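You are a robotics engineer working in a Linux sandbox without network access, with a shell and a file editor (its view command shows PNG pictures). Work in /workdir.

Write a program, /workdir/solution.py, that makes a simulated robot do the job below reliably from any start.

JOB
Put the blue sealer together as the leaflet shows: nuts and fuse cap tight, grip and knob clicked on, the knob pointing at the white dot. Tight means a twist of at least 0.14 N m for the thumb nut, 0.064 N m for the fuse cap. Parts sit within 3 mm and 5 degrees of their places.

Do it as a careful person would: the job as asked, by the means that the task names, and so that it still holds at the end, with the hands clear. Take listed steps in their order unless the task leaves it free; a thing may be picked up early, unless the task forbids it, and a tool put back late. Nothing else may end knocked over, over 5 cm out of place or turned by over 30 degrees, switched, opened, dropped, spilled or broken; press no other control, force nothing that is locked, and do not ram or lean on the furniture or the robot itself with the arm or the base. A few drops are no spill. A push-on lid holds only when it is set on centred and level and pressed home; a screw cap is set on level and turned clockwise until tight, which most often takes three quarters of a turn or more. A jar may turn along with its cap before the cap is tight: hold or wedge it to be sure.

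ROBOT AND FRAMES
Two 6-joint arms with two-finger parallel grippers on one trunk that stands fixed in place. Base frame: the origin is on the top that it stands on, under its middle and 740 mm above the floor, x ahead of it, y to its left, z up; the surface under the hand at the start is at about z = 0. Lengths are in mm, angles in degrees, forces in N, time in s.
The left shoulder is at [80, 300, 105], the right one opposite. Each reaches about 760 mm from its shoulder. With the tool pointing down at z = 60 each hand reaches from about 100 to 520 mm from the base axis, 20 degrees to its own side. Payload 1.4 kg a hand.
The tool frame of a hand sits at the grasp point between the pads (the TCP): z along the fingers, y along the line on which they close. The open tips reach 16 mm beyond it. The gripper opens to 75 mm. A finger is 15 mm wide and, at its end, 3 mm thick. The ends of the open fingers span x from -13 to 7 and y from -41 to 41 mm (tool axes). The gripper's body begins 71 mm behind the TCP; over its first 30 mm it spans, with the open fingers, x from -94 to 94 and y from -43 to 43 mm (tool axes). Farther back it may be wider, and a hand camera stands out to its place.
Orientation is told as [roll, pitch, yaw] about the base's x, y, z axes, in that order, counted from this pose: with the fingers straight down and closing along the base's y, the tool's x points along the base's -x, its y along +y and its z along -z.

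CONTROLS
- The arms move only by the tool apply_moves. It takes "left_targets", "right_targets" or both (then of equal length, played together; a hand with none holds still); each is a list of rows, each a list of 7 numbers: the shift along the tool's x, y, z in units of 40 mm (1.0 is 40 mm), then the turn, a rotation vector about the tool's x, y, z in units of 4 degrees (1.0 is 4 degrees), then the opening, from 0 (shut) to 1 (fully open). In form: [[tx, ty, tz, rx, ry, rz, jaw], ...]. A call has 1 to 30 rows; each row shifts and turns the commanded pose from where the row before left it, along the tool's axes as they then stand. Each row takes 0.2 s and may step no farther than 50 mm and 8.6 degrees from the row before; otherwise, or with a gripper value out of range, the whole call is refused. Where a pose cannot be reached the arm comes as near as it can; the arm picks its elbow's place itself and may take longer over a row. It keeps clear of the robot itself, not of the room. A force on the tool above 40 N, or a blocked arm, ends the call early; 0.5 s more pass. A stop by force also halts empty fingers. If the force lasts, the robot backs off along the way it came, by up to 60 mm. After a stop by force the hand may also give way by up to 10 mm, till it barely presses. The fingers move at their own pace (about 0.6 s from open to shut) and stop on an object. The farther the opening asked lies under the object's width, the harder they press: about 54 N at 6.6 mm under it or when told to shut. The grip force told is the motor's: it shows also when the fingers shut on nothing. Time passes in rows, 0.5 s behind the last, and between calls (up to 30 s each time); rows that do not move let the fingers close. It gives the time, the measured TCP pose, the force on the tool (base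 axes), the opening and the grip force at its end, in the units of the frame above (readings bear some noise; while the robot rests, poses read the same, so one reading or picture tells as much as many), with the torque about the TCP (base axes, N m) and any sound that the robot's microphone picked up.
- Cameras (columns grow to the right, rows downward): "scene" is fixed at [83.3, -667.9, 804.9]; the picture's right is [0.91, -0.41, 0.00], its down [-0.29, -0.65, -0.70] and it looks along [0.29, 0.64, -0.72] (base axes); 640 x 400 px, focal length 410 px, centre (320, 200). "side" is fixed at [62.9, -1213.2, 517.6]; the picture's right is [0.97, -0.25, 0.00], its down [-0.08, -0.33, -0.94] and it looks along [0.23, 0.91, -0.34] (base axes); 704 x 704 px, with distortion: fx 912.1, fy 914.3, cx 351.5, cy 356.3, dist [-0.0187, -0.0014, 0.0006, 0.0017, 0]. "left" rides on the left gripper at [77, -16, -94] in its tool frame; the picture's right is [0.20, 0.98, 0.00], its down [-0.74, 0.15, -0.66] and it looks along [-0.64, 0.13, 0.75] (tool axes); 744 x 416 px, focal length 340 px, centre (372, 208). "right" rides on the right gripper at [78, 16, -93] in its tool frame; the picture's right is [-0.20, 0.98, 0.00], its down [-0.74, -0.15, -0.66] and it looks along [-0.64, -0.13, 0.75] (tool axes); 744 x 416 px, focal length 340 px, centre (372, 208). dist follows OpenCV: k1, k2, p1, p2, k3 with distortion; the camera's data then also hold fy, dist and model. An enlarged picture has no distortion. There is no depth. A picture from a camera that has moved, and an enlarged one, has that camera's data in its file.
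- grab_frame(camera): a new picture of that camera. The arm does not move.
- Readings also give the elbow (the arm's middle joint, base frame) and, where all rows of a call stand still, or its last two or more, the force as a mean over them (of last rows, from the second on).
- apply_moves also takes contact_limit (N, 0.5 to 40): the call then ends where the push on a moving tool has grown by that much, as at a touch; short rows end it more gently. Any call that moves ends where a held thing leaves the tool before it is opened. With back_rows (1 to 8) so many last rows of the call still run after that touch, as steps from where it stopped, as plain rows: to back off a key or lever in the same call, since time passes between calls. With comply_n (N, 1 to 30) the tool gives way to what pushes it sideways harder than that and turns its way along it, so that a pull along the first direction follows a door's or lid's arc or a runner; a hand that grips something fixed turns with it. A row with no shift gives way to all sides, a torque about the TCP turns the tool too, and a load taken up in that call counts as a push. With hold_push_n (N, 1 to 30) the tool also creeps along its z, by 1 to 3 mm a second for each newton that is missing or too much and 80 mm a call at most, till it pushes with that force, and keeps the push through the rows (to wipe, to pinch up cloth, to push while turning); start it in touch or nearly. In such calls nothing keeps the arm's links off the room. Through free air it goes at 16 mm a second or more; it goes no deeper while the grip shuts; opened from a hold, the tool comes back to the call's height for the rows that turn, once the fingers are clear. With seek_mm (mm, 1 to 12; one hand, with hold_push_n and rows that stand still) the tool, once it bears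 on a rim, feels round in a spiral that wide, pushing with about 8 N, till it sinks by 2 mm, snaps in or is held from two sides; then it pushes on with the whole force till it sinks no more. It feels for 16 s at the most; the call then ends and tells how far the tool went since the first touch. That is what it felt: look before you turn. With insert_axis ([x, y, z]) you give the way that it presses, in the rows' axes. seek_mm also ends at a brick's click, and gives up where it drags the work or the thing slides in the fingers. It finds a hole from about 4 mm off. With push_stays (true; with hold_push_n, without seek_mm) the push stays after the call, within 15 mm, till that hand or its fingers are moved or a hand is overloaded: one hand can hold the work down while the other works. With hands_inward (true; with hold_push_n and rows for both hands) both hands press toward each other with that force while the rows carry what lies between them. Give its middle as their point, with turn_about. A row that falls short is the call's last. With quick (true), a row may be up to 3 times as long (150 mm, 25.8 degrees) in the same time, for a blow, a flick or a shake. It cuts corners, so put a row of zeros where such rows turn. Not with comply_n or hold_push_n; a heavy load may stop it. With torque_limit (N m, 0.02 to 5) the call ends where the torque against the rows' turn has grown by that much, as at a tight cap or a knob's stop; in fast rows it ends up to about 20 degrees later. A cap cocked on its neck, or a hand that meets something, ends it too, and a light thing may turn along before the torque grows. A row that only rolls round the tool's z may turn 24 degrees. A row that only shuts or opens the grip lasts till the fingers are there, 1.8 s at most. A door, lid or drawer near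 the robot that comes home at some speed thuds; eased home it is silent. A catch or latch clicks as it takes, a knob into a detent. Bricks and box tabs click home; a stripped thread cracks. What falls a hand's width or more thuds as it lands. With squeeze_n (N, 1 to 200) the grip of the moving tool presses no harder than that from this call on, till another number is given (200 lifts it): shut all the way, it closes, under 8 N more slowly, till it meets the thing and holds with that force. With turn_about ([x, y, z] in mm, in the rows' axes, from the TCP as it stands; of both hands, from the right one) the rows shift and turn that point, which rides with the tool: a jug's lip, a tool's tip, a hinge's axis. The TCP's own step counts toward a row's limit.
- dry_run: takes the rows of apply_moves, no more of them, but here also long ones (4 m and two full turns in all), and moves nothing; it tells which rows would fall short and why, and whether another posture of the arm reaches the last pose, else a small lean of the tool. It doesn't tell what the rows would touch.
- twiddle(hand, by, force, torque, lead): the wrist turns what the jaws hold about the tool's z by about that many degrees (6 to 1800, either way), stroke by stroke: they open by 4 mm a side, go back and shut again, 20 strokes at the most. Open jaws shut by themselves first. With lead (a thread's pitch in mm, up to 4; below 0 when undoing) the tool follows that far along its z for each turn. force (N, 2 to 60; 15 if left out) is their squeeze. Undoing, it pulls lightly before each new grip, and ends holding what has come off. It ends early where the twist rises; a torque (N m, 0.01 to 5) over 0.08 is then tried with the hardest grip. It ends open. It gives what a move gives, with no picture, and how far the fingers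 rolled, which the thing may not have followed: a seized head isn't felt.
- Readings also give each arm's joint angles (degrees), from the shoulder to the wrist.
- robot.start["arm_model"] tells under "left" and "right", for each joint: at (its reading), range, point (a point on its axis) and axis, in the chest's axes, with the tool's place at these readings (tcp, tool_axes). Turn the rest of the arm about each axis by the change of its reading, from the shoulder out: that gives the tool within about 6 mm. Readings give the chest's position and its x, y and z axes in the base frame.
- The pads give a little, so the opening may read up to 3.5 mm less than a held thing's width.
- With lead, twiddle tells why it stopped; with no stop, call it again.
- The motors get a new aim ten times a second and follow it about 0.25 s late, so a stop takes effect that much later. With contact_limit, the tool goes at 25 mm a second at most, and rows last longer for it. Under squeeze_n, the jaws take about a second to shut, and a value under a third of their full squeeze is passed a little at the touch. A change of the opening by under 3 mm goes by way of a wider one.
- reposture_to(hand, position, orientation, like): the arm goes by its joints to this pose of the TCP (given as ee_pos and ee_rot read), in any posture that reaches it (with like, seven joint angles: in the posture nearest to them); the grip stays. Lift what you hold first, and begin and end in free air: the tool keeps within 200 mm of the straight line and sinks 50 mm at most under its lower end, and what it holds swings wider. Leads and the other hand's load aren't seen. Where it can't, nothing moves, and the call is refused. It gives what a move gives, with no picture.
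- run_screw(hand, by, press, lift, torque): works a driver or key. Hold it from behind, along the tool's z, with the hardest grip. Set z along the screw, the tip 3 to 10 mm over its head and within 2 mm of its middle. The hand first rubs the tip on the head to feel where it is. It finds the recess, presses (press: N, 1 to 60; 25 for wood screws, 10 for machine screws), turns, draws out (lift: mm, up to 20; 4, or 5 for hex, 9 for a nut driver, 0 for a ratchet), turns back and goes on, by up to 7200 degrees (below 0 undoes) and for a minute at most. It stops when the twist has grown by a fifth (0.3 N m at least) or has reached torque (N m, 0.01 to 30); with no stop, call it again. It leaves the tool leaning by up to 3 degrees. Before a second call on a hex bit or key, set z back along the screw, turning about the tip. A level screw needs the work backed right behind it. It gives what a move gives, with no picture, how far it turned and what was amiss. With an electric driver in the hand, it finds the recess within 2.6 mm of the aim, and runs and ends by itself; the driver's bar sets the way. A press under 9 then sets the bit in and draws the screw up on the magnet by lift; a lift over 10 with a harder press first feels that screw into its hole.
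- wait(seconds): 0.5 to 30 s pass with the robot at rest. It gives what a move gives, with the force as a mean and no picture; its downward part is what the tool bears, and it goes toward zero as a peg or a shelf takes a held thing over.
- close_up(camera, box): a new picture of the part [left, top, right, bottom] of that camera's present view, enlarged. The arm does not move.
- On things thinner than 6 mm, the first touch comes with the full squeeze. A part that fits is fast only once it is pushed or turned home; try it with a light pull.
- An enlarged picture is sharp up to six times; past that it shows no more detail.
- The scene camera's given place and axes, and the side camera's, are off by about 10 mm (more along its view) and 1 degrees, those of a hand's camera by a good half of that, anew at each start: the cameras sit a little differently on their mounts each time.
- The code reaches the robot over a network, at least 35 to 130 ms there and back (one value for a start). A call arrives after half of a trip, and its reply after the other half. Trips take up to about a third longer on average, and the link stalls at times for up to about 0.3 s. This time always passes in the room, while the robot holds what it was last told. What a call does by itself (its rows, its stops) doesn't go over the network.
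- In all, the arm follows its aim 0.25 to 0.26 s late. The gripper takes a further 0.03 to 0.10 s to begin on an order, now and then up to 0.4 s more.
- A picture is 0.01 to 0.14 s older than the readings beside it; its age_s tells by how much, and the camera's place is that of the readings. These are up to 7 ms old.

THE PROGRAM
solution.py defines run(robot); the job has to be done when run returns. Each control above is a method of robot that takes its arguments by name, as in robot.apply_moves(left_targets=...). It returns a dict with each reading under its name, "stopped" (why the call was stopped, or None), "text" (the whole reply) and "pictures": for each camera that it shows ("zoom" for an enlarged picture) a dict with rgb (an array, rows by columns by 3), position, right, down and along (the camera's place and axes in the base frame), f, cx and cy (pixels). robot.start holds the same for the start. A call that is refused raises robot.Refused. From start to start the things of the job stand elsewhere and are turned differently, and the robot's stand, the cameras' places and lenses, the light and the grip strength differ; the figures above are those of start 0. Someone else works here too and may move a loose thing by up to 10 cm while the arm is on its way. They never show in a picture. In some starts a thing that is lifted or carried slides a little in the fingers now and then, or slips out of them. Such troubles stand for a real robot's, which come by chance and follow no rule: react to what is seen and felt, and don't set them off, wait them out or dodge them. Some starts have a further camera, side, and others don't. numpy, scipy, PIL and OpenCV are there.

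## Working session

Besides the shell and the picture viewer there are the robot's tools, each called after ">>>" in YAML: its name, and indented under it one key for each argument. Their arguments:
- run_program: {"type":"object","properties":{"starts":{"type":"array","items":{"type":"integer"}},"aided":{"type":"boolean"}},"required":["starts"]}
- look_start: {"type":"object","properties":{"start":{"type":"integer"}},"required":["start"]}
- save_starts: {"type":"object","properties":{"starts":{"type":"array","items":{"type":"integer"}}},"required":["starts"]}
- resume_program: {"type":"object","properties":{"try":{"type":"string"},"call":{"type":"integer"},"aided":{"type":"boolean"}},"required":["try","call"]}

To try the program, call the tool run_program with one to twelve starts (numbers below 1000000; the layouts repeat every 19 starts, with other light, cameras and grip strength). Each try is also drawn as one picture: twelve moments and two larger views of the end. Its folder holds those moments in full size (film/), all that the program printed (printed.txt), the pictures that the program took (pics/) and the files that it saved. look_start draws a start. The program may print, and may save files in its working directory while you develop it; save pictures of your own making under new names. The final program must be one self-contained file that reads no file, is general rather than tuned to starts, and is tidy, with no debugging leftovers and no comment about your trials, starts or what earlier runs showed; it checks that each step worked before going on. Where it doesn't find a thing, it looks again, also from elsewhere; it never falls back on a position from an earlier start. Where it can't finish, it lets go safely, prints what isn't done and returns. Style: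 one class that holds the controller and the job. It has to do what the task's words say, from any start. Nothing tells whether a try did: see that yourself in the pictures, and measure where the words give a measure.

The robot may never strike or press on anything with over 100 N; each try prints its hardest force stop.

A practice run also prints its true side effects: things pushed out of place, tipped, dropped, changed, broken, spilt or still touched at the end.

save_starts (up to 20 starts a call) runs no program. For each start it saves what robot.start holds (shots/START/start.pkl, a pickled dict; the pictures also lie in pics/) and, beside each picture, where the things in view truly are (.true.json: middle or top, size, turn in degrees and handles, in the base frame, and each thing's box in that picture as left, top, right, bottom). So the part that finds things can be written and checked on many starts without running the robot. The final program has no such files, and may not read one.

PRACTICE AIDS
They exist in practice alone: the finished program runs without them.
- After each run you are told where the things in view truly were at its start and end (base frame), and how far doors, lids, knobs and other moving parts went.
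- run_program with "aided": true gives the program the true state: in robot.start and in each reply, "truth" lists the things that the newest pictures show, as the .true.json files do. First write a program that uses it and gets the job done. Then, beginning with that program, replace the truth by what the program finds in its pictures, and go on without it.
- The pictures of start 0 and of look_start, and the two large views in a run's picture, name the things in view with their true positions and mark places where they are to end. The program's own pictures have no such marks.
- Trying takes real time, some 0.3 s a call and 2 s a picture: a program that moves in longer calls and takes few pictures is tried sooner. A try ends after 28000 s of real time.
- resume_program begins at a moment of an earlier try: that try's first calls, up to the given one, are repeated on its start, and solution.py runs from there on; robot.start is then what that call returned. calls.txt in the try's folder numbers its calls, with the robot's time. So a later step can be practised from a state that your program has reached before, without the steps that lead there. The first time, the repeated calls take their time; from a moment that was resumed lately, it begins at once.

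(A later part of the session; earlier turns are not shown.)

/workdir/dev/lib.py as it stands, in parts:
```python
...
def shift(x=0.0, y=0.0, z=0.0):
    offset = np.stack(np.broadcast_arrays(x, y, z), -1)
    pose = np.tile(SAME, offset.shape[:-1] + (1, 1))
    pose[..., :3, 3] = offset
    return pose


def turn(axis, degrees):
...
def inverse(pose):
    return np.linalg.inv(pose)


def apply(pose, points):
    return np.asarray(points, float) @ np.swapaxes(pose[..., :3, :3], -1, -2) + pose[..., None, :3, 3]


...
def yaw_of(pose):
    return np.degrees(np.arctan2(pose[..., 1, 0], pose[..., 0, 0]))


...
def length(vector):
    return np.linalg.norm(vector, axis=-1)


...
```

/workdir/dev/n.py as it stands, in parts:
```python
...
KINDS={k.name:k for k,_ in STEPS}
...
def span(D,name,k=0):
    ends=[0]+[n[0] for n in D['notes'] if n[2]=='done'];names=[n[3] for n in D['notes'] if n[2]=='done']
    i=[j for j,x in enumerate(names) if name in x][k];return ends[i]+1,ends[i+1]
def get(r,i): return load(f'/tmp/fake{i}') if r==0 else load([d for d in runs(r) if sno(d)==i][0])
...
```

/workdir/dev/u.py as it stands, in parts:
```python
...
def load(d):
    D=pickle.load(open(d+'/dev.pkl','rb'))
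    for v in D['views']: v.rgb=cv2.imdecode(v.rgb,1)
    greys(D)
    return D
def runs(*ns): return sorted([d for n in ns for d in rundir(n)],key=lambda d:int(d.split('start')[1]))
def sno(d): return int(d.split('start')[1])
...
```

View /workdir/runs/023_start47/film.png

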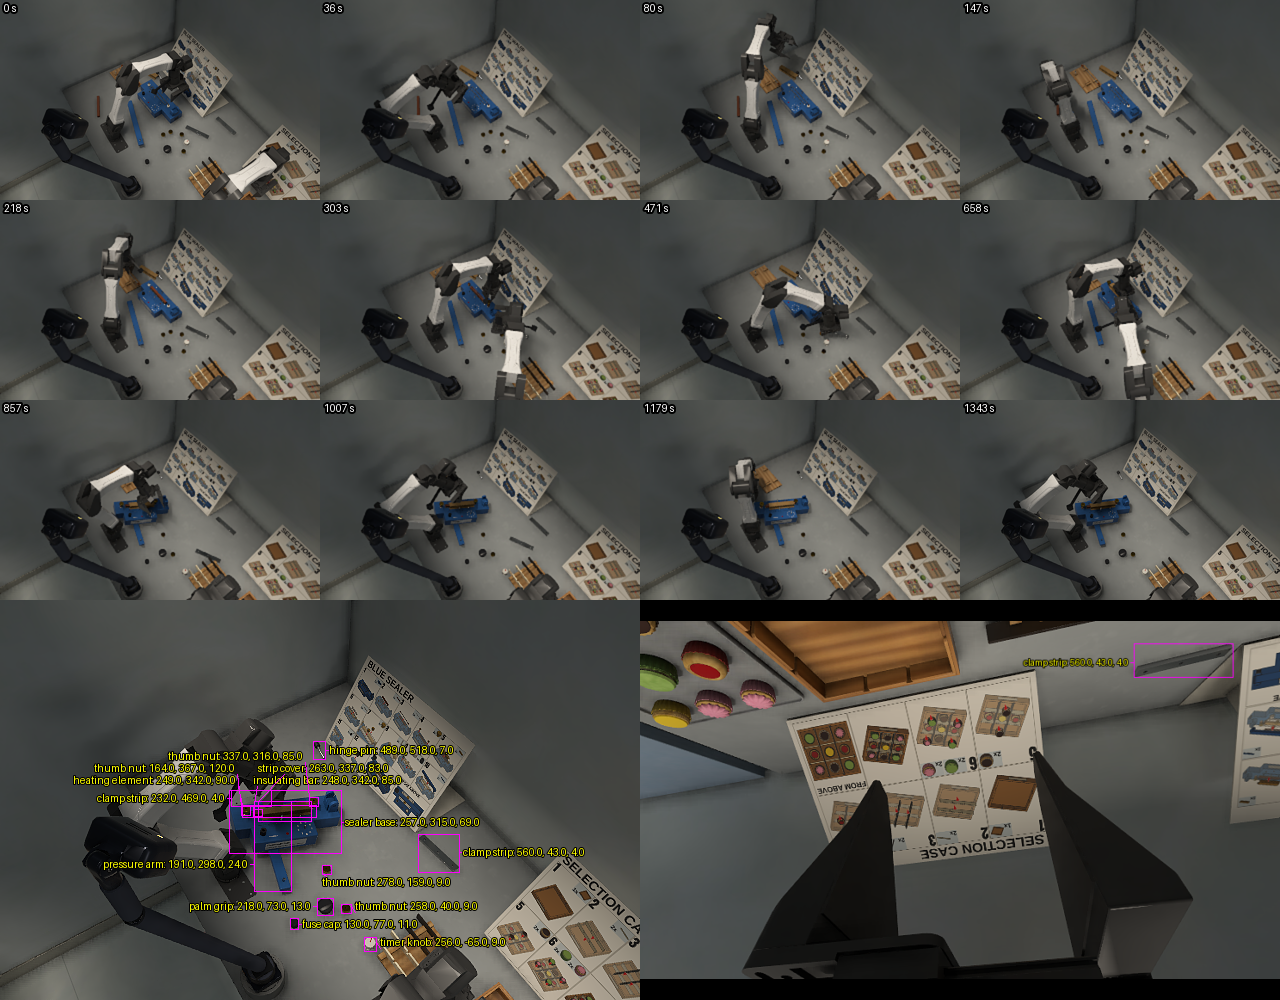

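```bash
cd /workdir/dev; export OMP_NUM_THREADS=1; cat > p4.py <<'E'
from n import *
r,s,a,b=map(int,sys.argv[1:5]);names=sys.argv[5:]
D=get(r,s)
last={}
ns={}
for n in D['notes']:
    if n[2] not in KINDS and n[2] not in('arrive','base'): ns.setdefault(n[0],[]).append(n)
for i,(name,k,rep) in enumerate(D['log'],1):
    if not a<=i<=b: continue
    ch=''
    for t in rep.get('truth') or []:
        if any(x in t['name'] for x in names):
            key=(tuple(t['centre']),t.get('yaw'),t.get('tilt'))
            if key not in last.setdefault(t['name'],set()): ch+=f" {t['name'].split()[-1]}{[round(c) for c in t['centre']]}y{t.get('yaw'):.0f}t{t.get('tilt',0):.0f}";last[t['name']].add(key)
    if name=='apply_moves':
        h='left' if 'left_targets' in k else 'right'
        print(i,h[0],len(k[h+'_targets']),round(rep['time']),np.round(rep[h+'_ee_pos']),np.round(rep[h+'_ee_rot']),np.round(rep[h+'_wrist_force']),rep[h+'_grip_width'],rep.get('heard') or '',(rep['stopped'] or '')[:70],[x for x in rep if 'reach' in x or 'leant' in x] or '',ch)
    elif ch: print(i,name,ch)
    for n in ns.get(i,[]):
        print('      >',*[(round(float(x),2) if isinstance(x,float) else [round(float(y),2) for y in x] if isinstance(x,list) else x) for x in n[2:] if not(isinstance(x,np.ndarray) and x.ndim>1 or isinstance(x,list) and isinstance(x[0],int) or x is None)])
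E
mv p4.py tr.py; python tr.py 23 47 585 666 base strip | cut -c1-200
```

```text
585 l 5 878 [274. 427. 214.] [-40.  15.  99.] [0. 1. 0.] 74.7     base[252, 320, 70]y-18t11 cover[260, 343, 84]y-18t11 strip[402, -59, 4]y-60t0 strip[593, 27, 4]y-83t0
587 l 15 893 [551.   8.  95.] [-24.  -2.  63.] [-2.  0. -1.] 74.7    
      > examined clamp strip [0.5] [598.   26.8   4.3] [ 0. -0.  1.]
      > drag clamp strip [598.   26.8   4.3] [-50.8  21.    0. ]
589 l 22 900 [582.  34.  59.] [ 28.  -8. -89.] [ 2. -1.  1.] 37.9    
      > rub clamp strip left 2.32 0.85 [-8.7  0.1  0.4 -1.  -0.3 -0.1]
591 l 4 901 [590.  22.  35.] [ 28.  -6. -90.] [0. 1. 1.] 0.0    
592 l 5 903 [592.  22.  27.] [ 29.  -7. -90.] [-4.  3. -0.] 0.0    
593 l 5 904 [595.  22.  36.] [ 29.  -7. -90.] [ 2. -1.  1.] 0.0    
594 l 5 906 [591.  22.  34.] [ 29.  -7. -89.] [-2.  1. -0.] 0.0    
595 l 5 908 [593.  20.  36.] [ 29.  -7. -90.] [ 1. -1.  1.] 0.0    
596 l 5 909 [592.  23.  34.] [ 29.  -7. -90.] [-1.  1.  0.] 0.0    
597 l 30 916 [560.  38.  19.] [ 32.  -7. -90.] [ 2. -1.  2.] 0.0     strip[568, 38, 4]y-84t0
598 l 4 917 [553.  42.  19.] [ 32.  -8. -90.] [ 2. -2.  2.] 0.0     strip[560, 42, 4]y-84t0
      > rubbed [ 18.8 -32.6 -24.6  -2.8  -0.8  -0.1] [ 1.5 -1.6  1.9]
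599 l 1 918 [554.  44.  19.] [ 32.  -8. -90.] [0. 0. 0.] 0.0    
600 l 5 920 [554.  45.  44.] [ 32.  -7. -89.] [-1. -0. -1.] 0.0     strip[560, 43, 4]y-84t0
601 l 8 922 [408.  60. 161.] [  25.   43. -113.] [ 1. -2. -0.] 75.2    
603 l 28 928 [490.  32. 109.] [-21.  10.  55.] [-0. -0. -0.] 75.2    
605 l 11 931 [213. 303. 229.] [  1. -34.  -0.] [-0.  0.  2.] 75.2    
606 r 18 936 [439. -45. 143.] [-20.  35. 111.] [-2. -2. -1.] 75.2    
608 r 5 939 [452. -40. 163.] [-30.  13.  88.] [-2. -3. -2.] 75.2    
610 r 15 943 [ 219. -300.  248.] [  0. -37.  -1.] [0. 0. 0.] 75.2    
611 l 13 946 [522. 116. 179.] [-45.  -1.  89.] [-2.  1. -1.] 75.2    
613 l 5 948 [498. 132. 117.] [-18.  -7.  72.] [-2.  1. -1.] 75.2    
615 l 6 955 [440. -78. 118.] [-29.   4.  40.] [-2.  1.  1.] 75.2    
617 l 21 960 [398.  22.  76.] [  46.  -28. -126.] [ 1. -1.  1.] 75.2    
      > guess clamp strip
      > examined clamp strip [0.83] [403.8 -59.8   4. ] [0. 0. 1.]
      > plan clamp strip left 4.07 True False 0.98 False
619 l 11 965 [397. -32.  67.] [  0.  -7. -61.] [-1.  0.  0.] 60.2    
      > before clamp strip 0.71 [-6.7 -2.7 -0.5 -0.1  0.5 -0.1] 620
621 l 4 967 [392. -33.  35.] [  0.  -6. -61.] [ 1. -0.  0.] 26.4    
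622 l 5 968 [392. -36.  27.] [  0.  -6. -61.] [ 1. -0.  2.] 26.4    
623 l 5 970 [393. -32.  24.] [  0.  -6. -60.] [0. 0. 1.] 26.4    
624 l 5 972 [392. -35.  32.] [  0.  -6. -61.] [-0. -0.  0.] 26.4    
625 l 5 973 [392. -33.  28.] [  0.  -6. -61.] [0. 0. 0.] 26.4    
626 l 4 974 [394. -35.  21.] [  0.  -6. -60.] [ 0. -1.  1.] 26.4    
627 l 5 976 [394. -35.  19.] [  0.  -6. -61.] [ 2. -2.  5.] 26.4    
      > table 2.67 -1.04
628 l 3 977 [392. -26.  38.] [  0.  -6. -60.] [ 0.  0. -1.] 34.0    
629 l 5 979 [392. -30.  31.] [  0.  -6. -60.] [-0.  1.  1.] 34.0    
630 l 4 980 [391. -32.  25.] [  0.  -6. -61.] [-1.  1. -0.] 34.0    
631 l 1 981 [391. -32.  25.] [  1.  -6. -60.] [ 1. -0.  3.] 18.8     strip[402, -59, 4]y-59t0
      > gripped clamp strip 18.8 [ 0.6 -0.3 -1.3 -0.2  0.  -0.1]
632 l 5 983 [391. -30.  39.] [  1.  -6. -60.] [-1.  1. -1.] 18.8     strip[401, -58, 17]y-59t1
633 l 3 984 [391. -28.  63.] [  0.  -5. -60.] [-2.  3. -1.] 18.8     strip[400, -56, 41]y-59t1
634 l 22 987 [439. 107. 173.] [ -3. -15.  -6.] [-2.  1. -1.] 0.0  stopped in row 10 (left hand): the held thing left the tool; the comma   strip[418, 14, 4]y-61t180
      > setback Setback('the clamp strip slipped out of the left hand')
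636 l 11 991 [455.  38. 172.] [-22.   0.  71.] [ 1. -1.  1.] 74.7    
638 l 13 994 [385. 114. 150.] [-26. -13. -18.] [ 1. -1.  0.] 74.7    
640 l 7 996 [213. 305. 233.] [  1. -34.  -0.] [0. 1. 0.] 74.7    
641 r 12 1000 [488. -65. 202.] [-26. -12.  85.] [-3. -3. -2.] 75.2    
643 r 12 1007 [ 223. -300.  250.] [ -0. -38.  -0.] [ 0. -0.  1.] 75.2    
644 l 11 1010 [444.   6. 110.] [-42.   9.  35.] [-1.  1. -0.] 74.7    
646 l 23 1015 [457.  95.  93.] [  40.  -28. -135.] [ 1. -0.  2.] 74.7    
      > guess clamp strip
      > examined clamp strip [0.85] [419.5  12.8   4. ] [0. 0. 1.]
      > plan clamp strip left 4.12 True False 0.98 False
648 l 12 1021 [402.  55.  66.] [ -0.  -7. -61.] [0. 0. 1.] 59.9    
      > before clamp strip 0.46 [ 3.7 -0.3  0.3  0.3  0.1  0.1] 649
650 l 4 1022 [405.  46.  39.] [  0.  -6. -61.] [0. 1. 0.] 34.0    
651 l 5 1024 [407.  45.  28.] [  0.  -6. -61.] [-0.  1.  1.] 34.0    
652 l 5 1026 [408.  41.  31.] [  0.  -7. -61.] [ 0. -1.  1.] 34.0    
653 l 5 1027 [406.  42.  27.] [  0.  -6. -61.] [ 0. -1.  0.] 34.0    
654 l 3 1028 [408.  42.  20.] [  0.  -7. -61.] [ 0. -0.  0.] 34.0    
655 l 5 1030 [408.  42.  18.] [  0.  -7. -61.] [ 0. -1.  7.] 34.0    
      > table 0.96 0.11
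656 l 3 1031 [405.  46.  35.] [  0.  -6. -61.] [-2.  1. -1.] 34.0    
657 l 5 1033 [407.  45.  28.] [  0.  -6. -61.] [ 0. -1.  2.] 34.0    
658 l 3 1034 [408.  42.  21.] [  0.  -7. -61.] [-0. -1.  1.] 34.0    
659 l 1 1035 [408.  42.  21.] [  0.  -7. -61.] [ 1. -1.  2.] 18.7    
      > gripped clamp strip 18.7 [-1.  -0.5  0.6 -0.1 -0.1  0.1]
660 l 4 1036 [407.  43.  31.] [  0.  -6. -61.] [-0. -1. -1.] 18.7     strip[416, 16, 14]y-61t179
661 l 3 1037 [404.  45.  52.] [ -0.  -5. -61.] [ 0.  0. -2.] 18.7     strip[414, 18, 33]y-61t178
662 l 22 1042 [410. 335. 108.] [  4. -11.  92.] [-0.  0. -0.] 18.7     strip[410, 361, 94]y92t179
663 r 16 1046 [220. 227. 148.] [ 40. -15.  13.] [-0. -1.  1.] 75.2     strip[409, 361, 94]y92t179
      > setback Setback('the base was not made out')
666 r 16 1051 [ 223. -300.  250.] [  1. -38.  -1.] [-0. -0.  1.] 75.2    
```

```bash
cd /workdir/dev; export OMP_NUM_THREADS=1; python tr.py 23 47 505 586 base strip knob| cut -c1-220
```

```text
505 l 5 722 [382. 363.  74.] [ -3.   2. -87.] [-0. -1. 13.] 24.2     base[357, 343, 45]y-87t0 cover[381, 365, 63]y-87t0 strip[440, 79, 4]y-62t0 strip[593, 27, 4]y-83t0 knob[355, 58, 9]y98t0
506 l 5 724 [382. 363.  74.] [ -3.   2. -87.] [-0. -1. 14.] 24.2     cover[382, 365, 63]y-87t0
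      > load strip cover 0.88 [-0.3 -0.4 -0.5 -0.   0.3  0.2] [0.95, 0.76]
      > misses 5.77 2.65 [-0.8  2.4  5.2  0.2  0.5 -0.1]
511 l 5 726 [382. 363.  74.] [ -3.   2. -87.] [-0. -1. 14.] 24.2     cover[382, 366, 63]y-87t0
512 l 5 728 [382. 363.  74.] [ -2.   2. -87.] [-1. -1. 14.] 24.2     cover[382, 366, 63]y-87t1
513 l 5 730 [382. 363.  74.] [ -2.   2. -87.] [-1. -2. 13.] 24.2    
514 l 5 731 [382. 363.  74.] [ -3.   2. -87.] [-1. -1. 14.] 24.2    
515 l 5 733 [382. 364.  74.] [ -3.   2. -87.] [-0. -2. 17.] 24.2    
516 l 5 734 [382. 364.  74.] [ -3.   2. -87.] [-2. -2. 13.] 24.2    
      > load strip cover 0.9 [ 0.3 -0.4  0.5 -0.1 -0.4  0.2] [0.94, 0.8]
      > misses 4.89 3.23 [-1.8  2.7  4.8  0.7  0.1  0. ]
521 l 3 737 [382. 363.  74.] [ -3.   2. -87.] [-1. -0. 18.] 24.2    
522 l 1 738 [380. 362.  66.] [ -4.   2. -87.] [-1. -0. 14.] 33.1     cover[379, 366, 58]y-87t0
523 l 5 739 [379. 362.  68.] [ -4.   2. -86.] [-1. -0.  1.] 33.2    
524 l 3 740 [377. 360.  78.] [ -6.   1. -86.] [-0.  0.  0.] 33.2    
525 l 1 746 [379. 360.  78.] [ -5.   1. -86.] [-2. -0. -1.] 38.5     cover[379, 366, 59]y-87t0
      > inspect strip cover 0.9 [-1.2  0.1 -0.1  0.8  0.1 -0.3] [0.96, 0.73]
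      > done strip cover True
530 r 14 751 [ 222. -302.  254.] [  1. -38.  -2.] [0. 0. 1.] 75.2    
531 l 9 753 [439. 104.  97.] [   7.   18. -132.] [ 2.  3. -4.] 38.9     base[414, 107, 59]y-134t12 cover[443, 106, 79]y-135t12 strip[402, -59, 4]y-60t0 knob[318, -15, 9]y72t0
      > examined clamp strip [0.02] [451.1  70.    4.1] [-0.  0.  1.]
533 l 4 755 [352.  82. 110.] [   2.   25. -128.] [ -2.   0. -18.] 38.9     base[321, 83, 68]y-129t11 cover[350, 82, 87]y-129t11 knob[258, -61, 9]y134t0
534 grab_frame  base[321, 82, 68]y-129t11
535 l 4 757 [402. 126. 124.] [   2.   13. -133.] [ -1.   0. -19.] 38.9     base[371, 125, 88]y-134t6 cover[402, 125, 103]y-135t6 knob[256, -65, 9]y127t0
536 grab_frame  base[370, 126, 88]y-134t5 cover[401, 126, 103]y-135t5
537 l 20 762 [207. 311. 219.] [  6. -31.  -4.] [-1.  0. -1.] 74.7   ['the left upper arm leant on something, up to 14 N']  base[252, 319, 79]y-18t0 cover[226, 353, 93]y-19t1
538 r 14 765 [382. -24. 165.] [-30.   0.  96.] [-2. -1. -1.] 75.2 thud    base[252, 320, 70]y-18t11 cover[260, 343, 84]y-18t11
540 r 3 768 [459. -34. 209.] [-26.  14. 112.] [-1. -2. -2.] 75.2    
542 r 17 772 [ 221. -302.  251.] [  0. -38.  -1.] [0. 1. 0.] 75.2    
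543 l 8 774 [411. 128. 178.] [-12.   3.  47.] [-1.  1. -2.] 74.7    
545 l 6 777 [430. 147. 135.] [-14.   3.  88.] [ 2. -0.  1.] 74.7    
547 l 3 788 [354. 142.  92.] [-16.  14.  77.] [ 0. -1.  1.] 74.7    
549 l 15 792 [304. 152.  82.] [-19. -44. -18.] [2. 0. 1.] 74.7    
      > guess clamp strip
      > examined clamp strip [0.32] [360.2 119.3  62. ] [-0.1  0.1  1. ]
551 l 13 797 [338. 120. 167.] [-44.  13.  48.] [-2. -0.  0.] 74.7    
553 l 4 799 [413. 196. 187.] [-22.  28.  62.] [-2.  0. -2.] 74.7    
555 l 13 802 [212. 300. 231.] [  1. -34.   0.] [-1. -0.  0.] 74.7    
556 r 9 805 [303. -37. 190.] [37. 13. -8.] [-1. -1. -0.] 75.2    
558 r 4 811 [342. -46. 176.] [ 38.  34. -23.] [-1. -0. -1.] 75.2    
560 r 13 814 [ 223. -297.  252.] [  2. -38.  -2.] [0. 1. 1.] 75.2    
561 l 9 817 [291. 262. 184.] [ 24.   3. -54.] [-1.  1. -1.] 74.7    
563 l 6 819 [284. 161. 115.] [-16.   2. -40.] [ 2. -0.  0.] 74.7    
565 l 8 832 [215. 303. 230.] [  2. -34.  -1.] [-0. -0.  1.] 74.7    
566 r 16 836 [272. 220. 131.] [50. 15. -8.] [-1. -2. -2.] 75.2    
568 r 18 840 [401. 168. 116.] [-16. -39. 118.] [0. 0. 0.] 75.2    
      > guess clamp strip
      > examined clamp strip [0.26] [267.  273.8 -21.2] [-0.1  1.   0.1]
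570 r 17 846 [ 225. -300.  253.] [  1. -38.  -1.] [-1.  1. -0.] 75.2    
571 l 13 849 [292. 284. 171.] [-33.  20.  76.] [1. 0. 1.] 74.7    
573 l 2 850 [252. 222. 183.] [-21.  14.  76.] [-0.  0. -2.] 74.7    
575 l 2 857 [276. 216. 173.] [-19.  23.  69.] [ 0. -1. -1.] 74.7    
577 l 6 859 [266. 371. 179.] [-12.   5. 106.] [-0. -1. -1.] 74.7    
579 l 9 872 [300.  49. 136.] [-6.  3. 65.] [-0.  2.  0.] 74.7    
581 l 4 873 [211. 126. 155.] [-6.  3. 69.] [ 1. -0.  1.] 74.7    
583 l 7 876 [394. 289. 183.] [-17.   9.  84.] [-1.  0. -0.] 74.7    
585 l 5 878 [274. 427. 214.] [-40.  15.  99.] [0. 1. 0.] 74.7    
```

```bash
cd /workdir/dev; export OMP_NUM_THREADS=1; cat > p4.py <<'E'
from n import *
S=[];F=[]
for d in runs(23):
    D=load(d)
    for n in D['notes']:
        if n[2]=='arrive':
            name,k,rep=D['log'][n[0]-1];h='left' if 'left_targets' in k else 'right'
            S.append(n[5]);F.append((length(rep[h+'_wrist_force']),n[3],n[4],sno(d),n[0]))
S=np.array(S);F=np.array(F)
np.set_printoptions(precision=2)
print(len(S));print(np.percentile(S,[0.1,1,5,50,95,99,99.9],axis=0))
print(np.percentile(F[:,0],[50,90,95,99,99.9]))
for i in np.argsort(-abs(S).max(1))[:40]: print(S[i],F[i])
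E
python p4.py; python n.py 23 47 478 522 | cut -c1-170
```

```text
2810
[[ -1.33  -2.75  -2.12 -11.79  -2.6   -2.24]
 [ -0.71  -1.74  -1.45  -3.3   -1.01  -1.01]
 [ -0.38  -1.24  -0.89  -1.3   -0.56  -0.71]
 [  0.01  -0.04   0.03  -0.04   0.02   0.01]
 [  0.52   0.77   2.     0.58   0.52   0.36]
 [  0.92   1.86   3.13   1.05   1.39   0.65]
 [  1.47   3.4    5.44   2.25   2.99   1.66]]
[ 1.09  2.23  3.59 10.78 15.2 ]
[  0.55   0.12  -1.02 -12.08   2.74  -0.23] [   8.49    4.      1.26   36.   1063.  ]
[  0.6    0.03  -1.05 -11.97   2.7   -0.2 ] [   8.94    3.      2.57   36.   1062.  ]
[  0.47   0.15  -0.92 -11.85   2.73  -0.09] [   8.22    5.      4.63   36.   1064.  ]
[  0.56  -0.06  -1.06 -11.77   2.75  -0.13] [   8.69    2.      3.67   36.   1061.  ]
[  0.54  -0.06  -1.11 -11.44   2.77  -0.05] [  10.52    1.      5.56   36.   1060.  ]
[  0.44  -0.03  -1.02 -11.13   2.78  -0.05] [   8.22    0.      6.15   36.   1059.  ]
[  0.43   0.03  -0.9  -10.81   2.61  -0.03] [   8.44    5.      4.42   36.   1048.  ]
[  0.42  -0.03  -0.8  -10.58   2.56  -0.01] [   9.73    4.      4.85   36.   1047.  ]
[  0.44  -0.06  -0.72 -10.3    2.46   0.02] [   8.57    3.      5.46   36.   1046.  ]
[ 0.42  0.04 -0.66 -9.97  2.35 -0.01] [   8.18    2.      5.54   36.   1045.  ]
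[ 0.38  0.18 -0.65 -9.58  2.31  0.03] [   6.82    1.      5.72   36.   1044.  ]
[ 0.29  0.34 -0.68 -9.13  2.29  0.03] [   8.49    0.      5.9    36.   1043.  ]
[ 0.33  0.53 -0.7  -8.68  2.09  0.02] [   9.12    5.      5.15   36.   1038.  ]
[ 0.32  0.5  -0.7  -8.29  2.01  0.08] [   7.52    4.      5.18   36.   1037.  ]
[ 0.31  0.43 -0.69 -7.91  1.92  0.06] [   6.65    3.      5.38   36.   1036.  ]
[ 0.29 -0.03 -0.64 -7.82  1.84 -0.04] [   0.69    0.     56.91   36.   1067.  ]
[ 0.27  0.35 -0.69 -7.51  1.87  0.07] [   7.84    2.      5.53   36.   1035.  ]
[ 0.31  0.28 -0.69 -7.09  1.7   0.04] [   7.1     1.      5.71   36.   1034.  ]
[ 0.3   0.17 -0.67 -6.67  1.61  0.02] [   7.31    0.      6.44   36.   1033.  ]
[ 0.35  0.07 -0.48 -6.4   1.4  -0.02] [   5.86    5.      6.63   36.   1028.  ]
[ 0.34  0.01 -0.43 -5.95  1.31 -0.09] [   5.44    4.      6.92   36.   1027.  ]
[ 0.52 -2.66  5.77 -2.05  0.06  0.25] [   1.39    0.     14.46   37.   1120.  ]
[ 0.56 -2.75  5.56 -2.    0.05  0.17] [   1.88    1.      2.22   37.   1121.  ]
[ 0.33 -0.04 -0.35 -5.51  1.24 -0.03] [   3.91    3.      6.62   36.   1026.  ]
[ 0.26 -3.13  5.44 -2.31 -0.14  0.15] [  1.08   0.     8.58  37.   961.  ]
[ 0.57 -2.71  5.44 -1.92  0.    0.18] [   0.57    2.      0.53   37.   1122.  ]
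[ 0.54 -2.62  5.33 -1.87  0.06  0.27] [   0.51    0.      0.51   37.   1127.  ]
[ 0.21 -2.49  5.32 -2.18  0.06  0.17] [  1.82   4.     1.73  37.   965.  ]
[ 0.23 -2.46  5.31 -2.18  0.02  0.12] [  1.45   5.     0.42  37.   966.  ]
[ 0.18 -2.76  5.13 -2.11  0.06  0.13] [  1.54   1.     1.65  37.   962.  ]
[ 0.15 -0.08 -0.5  -5.1   1.28 -0.03] [   1.14    1.     37.8    36.   1068.  ]
[ 0.17 -2.46  5.05 -2.04  0.12  0.18] [  0.71   3.     1.76  37.   964.  ]
[ 0.15 -2.57  5.01 -2.01  0.13  0.13] [  0.88   2.     1.59  37.   963.  ]
[ 0.37 -0.12 -0.4  -4.95  1.09 -0.09] [   5.5     2.      6.89   36.   1025.  ]
[ 0.3  -0.15 -0.38 -4.44  1.08 -0.07] [   3.55    1.      7.49   36.   1024.  ]
[ 1.72  2.94  3.19 -4.42 -1.46 -1.59] [  24.52    0.     12.76   36.   1715.  ]
[-0.71  4.13  1.16 -0.56 -0.52  1.53] [ 11.38   1.     5.02  31.   143.  ]
[ 0.13 -2.8   4.09 -1.73 -0.18  0.26] [  2.82   0.     6.8   37.   779.  ]
[ 0.3  -0.11 -0.32 -3.95  0.97 -0.08] [   3.01    0.      7.49   36.   1023.  ]
[ 1.47  1.28  3.2   1.68  3.9  -1.59] [   7.71    5.      8.79   36.   1788.  ]
480 692 load strip cover 0.89 [-0.2 -0.4  0.  -0.1  0.2  0.3] [0.96, 0.74]
    miss [0.2 1.4] [-1.2  0.   0.1 -0.2  0.   0.6]
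   arr | 1.5 2.4 2.3 1.7 1.6 1.6
490 702 load strip cover 0.88 [ 0.  -0.3  0.  -0.1 -0.1  0.2] [0.94, 0.75]
    miss [5.  2.5] [ 0.   2.2  4.8  0.5  0.2 -0.2]
   arr | 1.7 1.6 1.5 1.5 1.6 1.4
500 713 load strip cover 0.88 [ 0.1 -0.3 -0.  -0.1 -0.1  0.2] [0.95, 0.77]
    miss [4.8 1.5] [-0.6  1.3  4.7  0.3  0.1 -0. ]
   arr | 1.6 1.6 1.6 1.5 1.7 1.9
510 724 load strip cover 0.88 [-0.3 -0.4 -0.5 -0.   0.3  0.2] [0.95, 0.76]
    miss [5.8 2.6] [-0.8  2.4  5.2  0.2  0.5 -0.1]
   arr | 2.2 2.2 2.2 2.2 2.3 2.3
520 734 load strip cover 0.9 [ 0.3 -0.4  0.5 -0.1 -0.4  0.2] [0.94, 0.8]
    miss [4.9 3.2] [-1.8  2.7  4.8  0.7  0.1  0. ]
```

```bash
cd /workdir/dev; export OMP_NUM_THREADS=1; python - <<'E'
from n import *
D=get(23,36);print(span(D,'fuse',0),span(D,'knob',0),span(D,'cap',0),span(D,'arm',0))
E
python tr.py 23 36 925 1010 fuse| cut -c1-220
```

```text
(861, 911) (912, 962) (963, 1229) (1230, 1543)
925 r 5 1302 [ 450. -234.   35.] [  2. -21.  93.] [ 1. -1.  1.] 39.8     fuse[333, 210, 66]y99t0 cap[323, -162, 11]y-140t0
926 r 6 1304 [ 450. -230.   20.] [  2. -21.  93.] [1. 0. 1.] 39.8    
927 r 1 1305 [ 450. -230.   20.] [  2. -21.  93.] [ 0. -1.  3.] 25.6    
      > gripped timer knob 25.6 [ 0.8 -0.1  0.1  0.1  0.1 -0. ]
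928 r 4 1306 [ 448. -231.   32.] [  2. -21.  93.] [ 0. -0. -1.] 25.6    
929 r 3 1307 [ 447. -230.   53.] [  3. -20.  93.] [-1. -0. -2.] 25.6    
930 r 15 1311 [354.  97. 107.] [  1. -20.  10.] [1. 1. 1.] 25.6    
931 l 7 1314 [362. 311. 108.] [-22.  -4. -18.] [-2. -0. -1.] 74.7    
      > load timer knob 0.83 [ 1.9  0.  -0.9  0.3  0.5  0.7] [0.74, 0.61]
      > misses 34.37 6.74 [-4.7  4.8 34.4  1.3  0.7  0.5]
936 r 5 1316 [355.  98.  87.] [  0. -19.  10.] [0. 1. 1.] 25.6    
937 r 5 1318 [349.  91.  89.] [  0. -18.   9.] [-1. -2. -0.] 25.6    
938 r 5 1319 [351.  94.  93.] [  1. -19.  10.] [ 0. -0. -1.] 25.6    
939 r 5 1321 [352.  94.  88.] [  1. -18.   9.] [ 0.  0. -0.] 25.6    
940 r 5 1323 [350.  94.  87.] [  0. -18.   9.] [-2. -2. -1.] 25.6    
941 r 5 1324 [350.  93.  87.] [  0. -18.   9.] [ 1.  1. -0.] 25.6    
      > load timer knob 0.82 [ 0.2  0.1 -0.2 -0.   0.  -0. ] [0.76, 0.65]
      > misses 13.99 0.72 [-0.7  0.1 14.  -0.2  0.1  0.7]
946 r 5 1326 [350.  92.  77.] [  0. -18.   9.] [1. 2. 1.] 25.6    
      > load timer knob 0.82 [-0.2  0.1  0.1  0.1 -0.1  0.2] [0.73, 0.64]
      > misses 3.7 0.1 [ 0.  -0.1  3.7 -0.2 -0.  -0. ]
951 r 2 1328 [351.  92.  74.] [  0. -18.   9.] [1. 1. 2.] 25.6    
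952 r 2 1330 [350.  92.  74.] [  1. -18.   9.] [1. 2. 2.] 25.6    
      > press 5 [1.3 2.2 2.3] [ 0.1  0.  -0.1 -0.4 -0.4  0.1]
953 r 2 1330 [351.  92.  72.] [  1. -19.   9.] [1. 1. 6.] 25.6 snap   
      > press 10 [0.7 1.2 5.7] [ 0.1 -0.7  1.3 -0.4 -0.6  0.2] snap
954 r 2 1331 [351.  91.  73.] [  1. -18.   9.] [ 0.  1. -1.] 25.6    
955 r 1 1332 [351.  92.  73.] [  1. -19.   9.] [ 2.  1. -0.] 34.7    
956 r 5 1334 [345.  90.  84.] [  0. -18.   9.] [-1.  0. -1.] 34.7    
957 r 3 1335 [335.  87. 107.] [  0. -18.   9.] [-1. -0. -0.] 34.7    
958 r 1 1336 [334.  88. 108.] [ -0. -18.   9.] [0. 2. 0.] 74.7    
      > inspect timer knob 0.75 [ 0.2 -0.3  0.1 -1.7 -1.  -1. ] [0.77, 0.69]
      > done timer knob True
963 r 12 1340 [ 225. -295.  227.] [  1. -36.   0.] [0. 1. 1.] 74.7    
964 l 13 1344 [ 334. -174.  130.] [-36. -15.  -2.] [ 0. -1.  1.] 74.7    
      > examined fuse cap [0.76] [ 325.5 -162.8   10.7] [ 0. -0.  1.]
      > plan fuse cap left 1.78 True False 0.94 False
966 l 8 1346 [ 314. -151.   77.] [ -1. -22. -60.] [-2.  3. -1.] 60.0    
      > before fuse cap 0.76 [ 1.4 -0.8 -0.  -0.1  0.1 -0.8] 967
968 l 4 1348 [ 317. -155.   52.] [ -0. -20. -62.] [ 2. -3.  1.] 37.2    
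969 l 5 1350 [ 320. -158.   46.] [ -1. -21. -62.] [ 1. -0.  0.] 34.3    
970 l 5 1352 [ 316. -157.   43.] [ -0. -20. -61.] [-0.  1.  1.] 34.3    
971 l 5 1353 [ 316. -156.   35.] [ -0. -20. -61.] [-1. -1.  0.] 34.3    
972 l 5 1355 [ 318. -156.   39.] [ -0. -20. -61.] [-0. -0. -1.] 34.3    
973 l 5 1356 [ 317. -157.   40.] [ -0. -20. -62.] [ 0. -1.  1.] 34.3    
974 l 7 1358 [ 323. -163.   32.] [ -1. -21. -61.] [-0.  1.  0.] 34.3    
      > table -0.07
975 l 1 1360 [ 323. -163.   29.] [ -1. -21. -61.] [-2.  2.  0.] 18.8     cap[322, -163, 11]y-140t0
      > gripped fuse cap 18.8 [-2.8  1.5 -1.7 -0.  -0.5 -0.3]
976 l 5 1361 [ 323. -164.   48.] [ -1. -21. -61.] [-1.  2. -2.] 18.8     cap[322, -163, 29]y-140t0
977 l 3 1362 [ 322. -164.   75.] [ -1. -21. -61.] [-2.  2.  0.] 18.8     cap[322, -163, 57]y-140t0
978 l 10 1365 [330. 207. 132.] [ -1. -19.  -8.] [ 0. -0.  0.] 18.8     cap[329, 208, 117]y-87t1
979 r 14 1369 [315.  32. 112.] [64. 24.  1.] [ 0. -0.  1.] 74.7     cap[329, 208, 117]y-86t1
      > load fuse cap 0.84 [ 1.7 -0.1 -3.6  0.1  0.1 -0. ] [0.62, 0.76]
      > misses 40.91 5.01 [-4.1 -2.9 40.9 -0.4  1.3 -0.8]
984 l 5 1371 [334. 209. 111.] [ -1. -20.  -7.] [-2.  0. -0.] 18.6     cap[334, 209, 96]y-86t0
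985 l 5 1373 [334. 210. 113.] [ -0. -20.  -7.] [-1. -1.  0.] 18.6     cap[334, 210, 98]y-86t0
      > load fuse cap 0.84 [ 0.1 -0.2 -0.   0.1  0.4 -0. ] [0.51, 0.89]
      > misses 22.61 0.69 [ 0.6 -0.3 22.6  0.3  0.3 -0.1]
990 l 6 1376 [334. 211. 104.] [ -1. -21.  -7.] [ 1. -1.  1.] 18.6     cap[333, 211, 88]y-85t1
      > load fuse cap 0.82 [-0.1 -0.2 -0.1  0.1 -0.4 -0. ] [0.35, 0.75]
      > misses 12.72 0.57 [-0.1  0.6 12.7 -0.2 -0.3  0.2]
995 l 6 1378 [333. 210.  94.] [ -1. -20.  -7.] [ 1. -1.  2.] 18.6     cap[333, 210, 79]y-85t0
      > load fuse cap 0.41 [  8.7   0.5 -12.6  -0.   -3.    0. ] [0.49, 0.23]
      > misses 11.63 12.42 [-12.4   0.2  11.6  -0.2  -2.9   0.2]
1000 l 8 1382 [334. 210.  93.] [ -1. -16.  -7.] [-5.  2.  5.] 18.4     cap[333, 210, 79]y-84t0
1001 l 29 1388 [334. 210.  93.] [ -1. -16.  -8.] [-4. -0.  6.] 18.3     cap[333, 210, 79]y-82t0
      > load fuse cap 0.4 [ 0.5 -0.  -1.  -0.  -2.1  0. ] [0.31, 0.3]
      > misses 12.46 13.39 [-13.4   0.   12.5  -0.1  -0.7  -0.7]
1006 l 8 1391 [335. 210.  94.] [ -1. -14.  -8.] [-5.  0.  3.] 18.3    
1007 l 29 1397 [335. 210.  94.] [ -1. -13.  -8.] [-4. -1.  7.] 18.1    
```

```bash
cd /workdir/dev; export OMP_NUM_THREADS=1; cat > mi.py <<'E'
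"""mi.py RUN START a b : in-hand measures against truth"""
from n import *
r,s,a,b=map(int,sys.argv[1:5]);D=get(r,s)
def tr(i,name):
    for j in range(i-1,max(i-6,0),-1):
        T=D['log'][j][2].get('truth')
        if T:
            B=[t for t in T if t['name']=='sealer base'];P=[t for t in T if t['name']==name]
            if B and P:
                base=shift(*B[0]['centre'][:2])@turn(Z,B[0]['yaw'])@shift(-20,24,50)
                return [(apply(inverse(base),[p['centre']])[0].round(1),round((p['yaw']-B[0]['yaw']+180)%360-180),round(p.get('tilt',0))) for p in P]
    return []
for n in D['notes']:
    if not a<=n[0]<=b: continue
    if n[2]=='load':
        k=KINDS[n[3]];mid=apply(inverse(n[8])@n[7],k.middle)[0];t=min(tr(n[0],n[3]),key=lambda t:length(t[0]-mid),default=None)
        rep=next(D['log'][j][2] for j in range(n[0]-1,0,-1) if 'left_wrist_force' in D['log'][j][2])
        print(n[0],'load',round(n[4],2),n[5],np.round(n[9],2).tolist(),'est',mid,round(yaw_of(inverse(n[8])@n[7]),1),'true',*(t or ()),'F',np.round(max(rep['left_wrist_force'],rep['right_wrist_force'],key=lambda f:length(f))))
    elif n[2]=='misses': print('       miss',np.round(n[3:5],1))
    elif n[2] in('setback','plan','gripped','inspect','done','rub','rubbed','drag'): print(n[0],*[(round(float(x),2) if isinstance(x,float) else x) for x in n[2:] if not(isinstance(x,np.ndarray) and x.ndim>1 or isinstance(x,list))])
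E
python mi.py 23 32 1150 1275; python mi.py 23 33 50 220
```

```text
1150 load 0.57 [ 0.  -1.  -0.3 -0.1 -0.5 -0. ] [0.32, 0.26] est [-53.4 -62.6  48.6] -14.8 true [-49. -63.  43.] -53 5 F [ 0. -0.  4.]
       miss [22.5  4.7]
1159 load 0.63 [ 3.4 -1.5 -3.3 -0.1  2.1 -0. ] [0.63, 0.22] est [-61.  -63.7  52.1] -15.1 true [-55. -64.  43.] -53 4 F [0. 0. 4.]
       miss [26.   3.7]
1164 load 0.61 [-0.9 -1.6 -1.  -0.1 -3.4 -0. ] [0.56, 0.21] est [-62.8 -63.2  51.6] -15.5 true [-57. -63.  42.] -54 4 F [-1. -3. 12.]
       miss [25.5  4.7]
1219 load 0.59 [-1.5 -1.4  0.9 -0.1 -1.5 -0. ] [0.49, 0.0] est [-61.9 -63.2  50.3] -15.2 true [-57. -63.  42.] -53 2 F [-0. -1.  6.]
       miss [24.2  3.9]
1271 load 0.66 [ 1.  -1.5  0.8 -0.   3.5 -0. ] [0.55, 0.0] est [-64.4 -63.7  49.7] -14.9 true [-59. -63.  42.] -53 1 F [-0. -2.  5.]
       miss [23.7  7.4]
1271 setback Setback('the fuse cap does not go in')
51 plan insulating bar left 2.2 True False 1.0 False
61 gripped insulating bar 12.9 [0.8 0.7 1.4 0.2 0.3 0.3]
69 load 0.86 [ 1.3  0.8 -2.2  0.   0.2 -1. ] [0.93, 0.88] est [-2.9 -1.9 32.8] 1.4 true [-3.  -1.9 33. ] -179 1 F [-1.  2. -0.]
       miss [26.4  4.6]
75 load 0.86 [-0.   0.7 -0.6  0.  -0.1 -1.1] [0.92, 0.75] est [ 0.7 -2.8 14.6] -0.4 true [ 0.1 -2.7 14. ] 179 0 F [-0. -1.  0.]
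       miss [8.  3.5]
80 load 0.93 [-0.1  0.6  0.2  0.   0.2 -1. ] [0.9, 0.87] est [-0.7 -1.2 14.5] -0.2 true [-1.1 -0.8 14. ] 179 0 F [ 0.  0. -1.]
       miss [7.9 1.6]
85 load 0.92 [ 0.   0.7  0.2 -0.  -0.  -1. ] [0.91, 0.86] est [-0.8 -1.1 13.6] -0.0 true [-1.1 -0.8 13. ] 179 0 F [ 1. -0.  1.]
       miss [6.7 1.4]
90 load 0.92 [ 0.1  0.7 -0.3 -0.  -0.1 -1. ] [0.96, 0.61] est [-4.7 -0.  10.9] 0.2 true [-5.2 -0.1 11. ] 179 2 F [ 0. -2.  5.]
       miss [5.8 5. ]
96 load 0.91 [ 0.1  0.7 -0.   0.   0.5 -1. ] [0.96, 0.67] est [-5.3  0.6 11.1] -0.3 true [-5.3  0.9 11. ] 179 2 F [-0. -1.  1.]
       miss [5.9 5.6]
124 load 0.98 [ 0.   0.3  0.1 -0.  -0.2 -0.5] [0.96, 0.98] est [-0.  -0.1  7.5] -0.2 true [-0.2  0.3  7. ] 179 0 F [ 0. -1.  4.]
       miss [0.9 3.2]
129 load 0.98 [-0.1  0.2  0.1 -0.   0.1 -0.5] [0.96, 0.97] est [ 0.  -0.2  7.5] -0.2 true [-0.2  0.3  7. ] -180 0 F [-1.  1.  0.]
       miss [0.7 3.2]
135 load 0.91 [ 0.1  0.9  0.2 -0.   0.3 -0.8] [0.95, 0.88] est [-1.1 -0.  15. ] 0.3 true [-1.1 -0.8 15. ] -180 0 F [-1.  1.  0.]
       miss [8.2 1.2]
140 load 0.92 [-0.4  0.1 -0.5 -0.  -0.  -0.7] [0.91, 0.88] est [-0.1 -2.9 14.3] -0.1 true [-0.9 -2.7 14. ] 179 0 F [-0. -0.  0.]
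       miss [7.4 3.1]
147 load 0.92 [ 0.3  0.6  0.2 -0.   0.  -0.8] [0.9, 0.87] est [-0.9 -1.5 14. ] -0.0 true [-1.  -1.7 14. ] 179 0 F [ 0.  1. -0.]
       miss [7.2 1.8]
153 load 0.92 [-0.   0.7  0.1 -0.   0.1 -0.9] [0.9, 0.84] est [-0.1 -1.6 15.7] 0.2 true [-1.  -1.7 15. ] 179 0 F [-1.  0.  0.]
       miss [8.9 1.8]
158 load 0.89 [ 0.1  0.4 -0.1 -0.  -0.2 -0.6] [0.91, 0.6] est [-1.5 -2.3 12.1] -0.3 true [-2.  -1.8 12. ] 179 0 F [ 0. -2.  6.]
       miss [5.4 3.1]
164 load 0.94 [ 0.2  0.9  0.1 -0.   0.3 -0.9] [0.96, 0.73] est [-4.6  0.3 11.5] -0.0 true [-5.2 -0.1 11. ] 179 1 F [ 1. -0.  2.]
       miss [5.7 4.8]
218 load 0.92 [-0.   0.7  0.  -0.  -0.1 -0.7] [0.97, 0.91] est [-5.7 -4.1 11.9] -0.0 true [-5.8 -4.2 12. ] 179 0 F [ 0. -1.  4.]
       miss [5.1 7. ]
218 setback Setback('the insulating bar does not go in')
```

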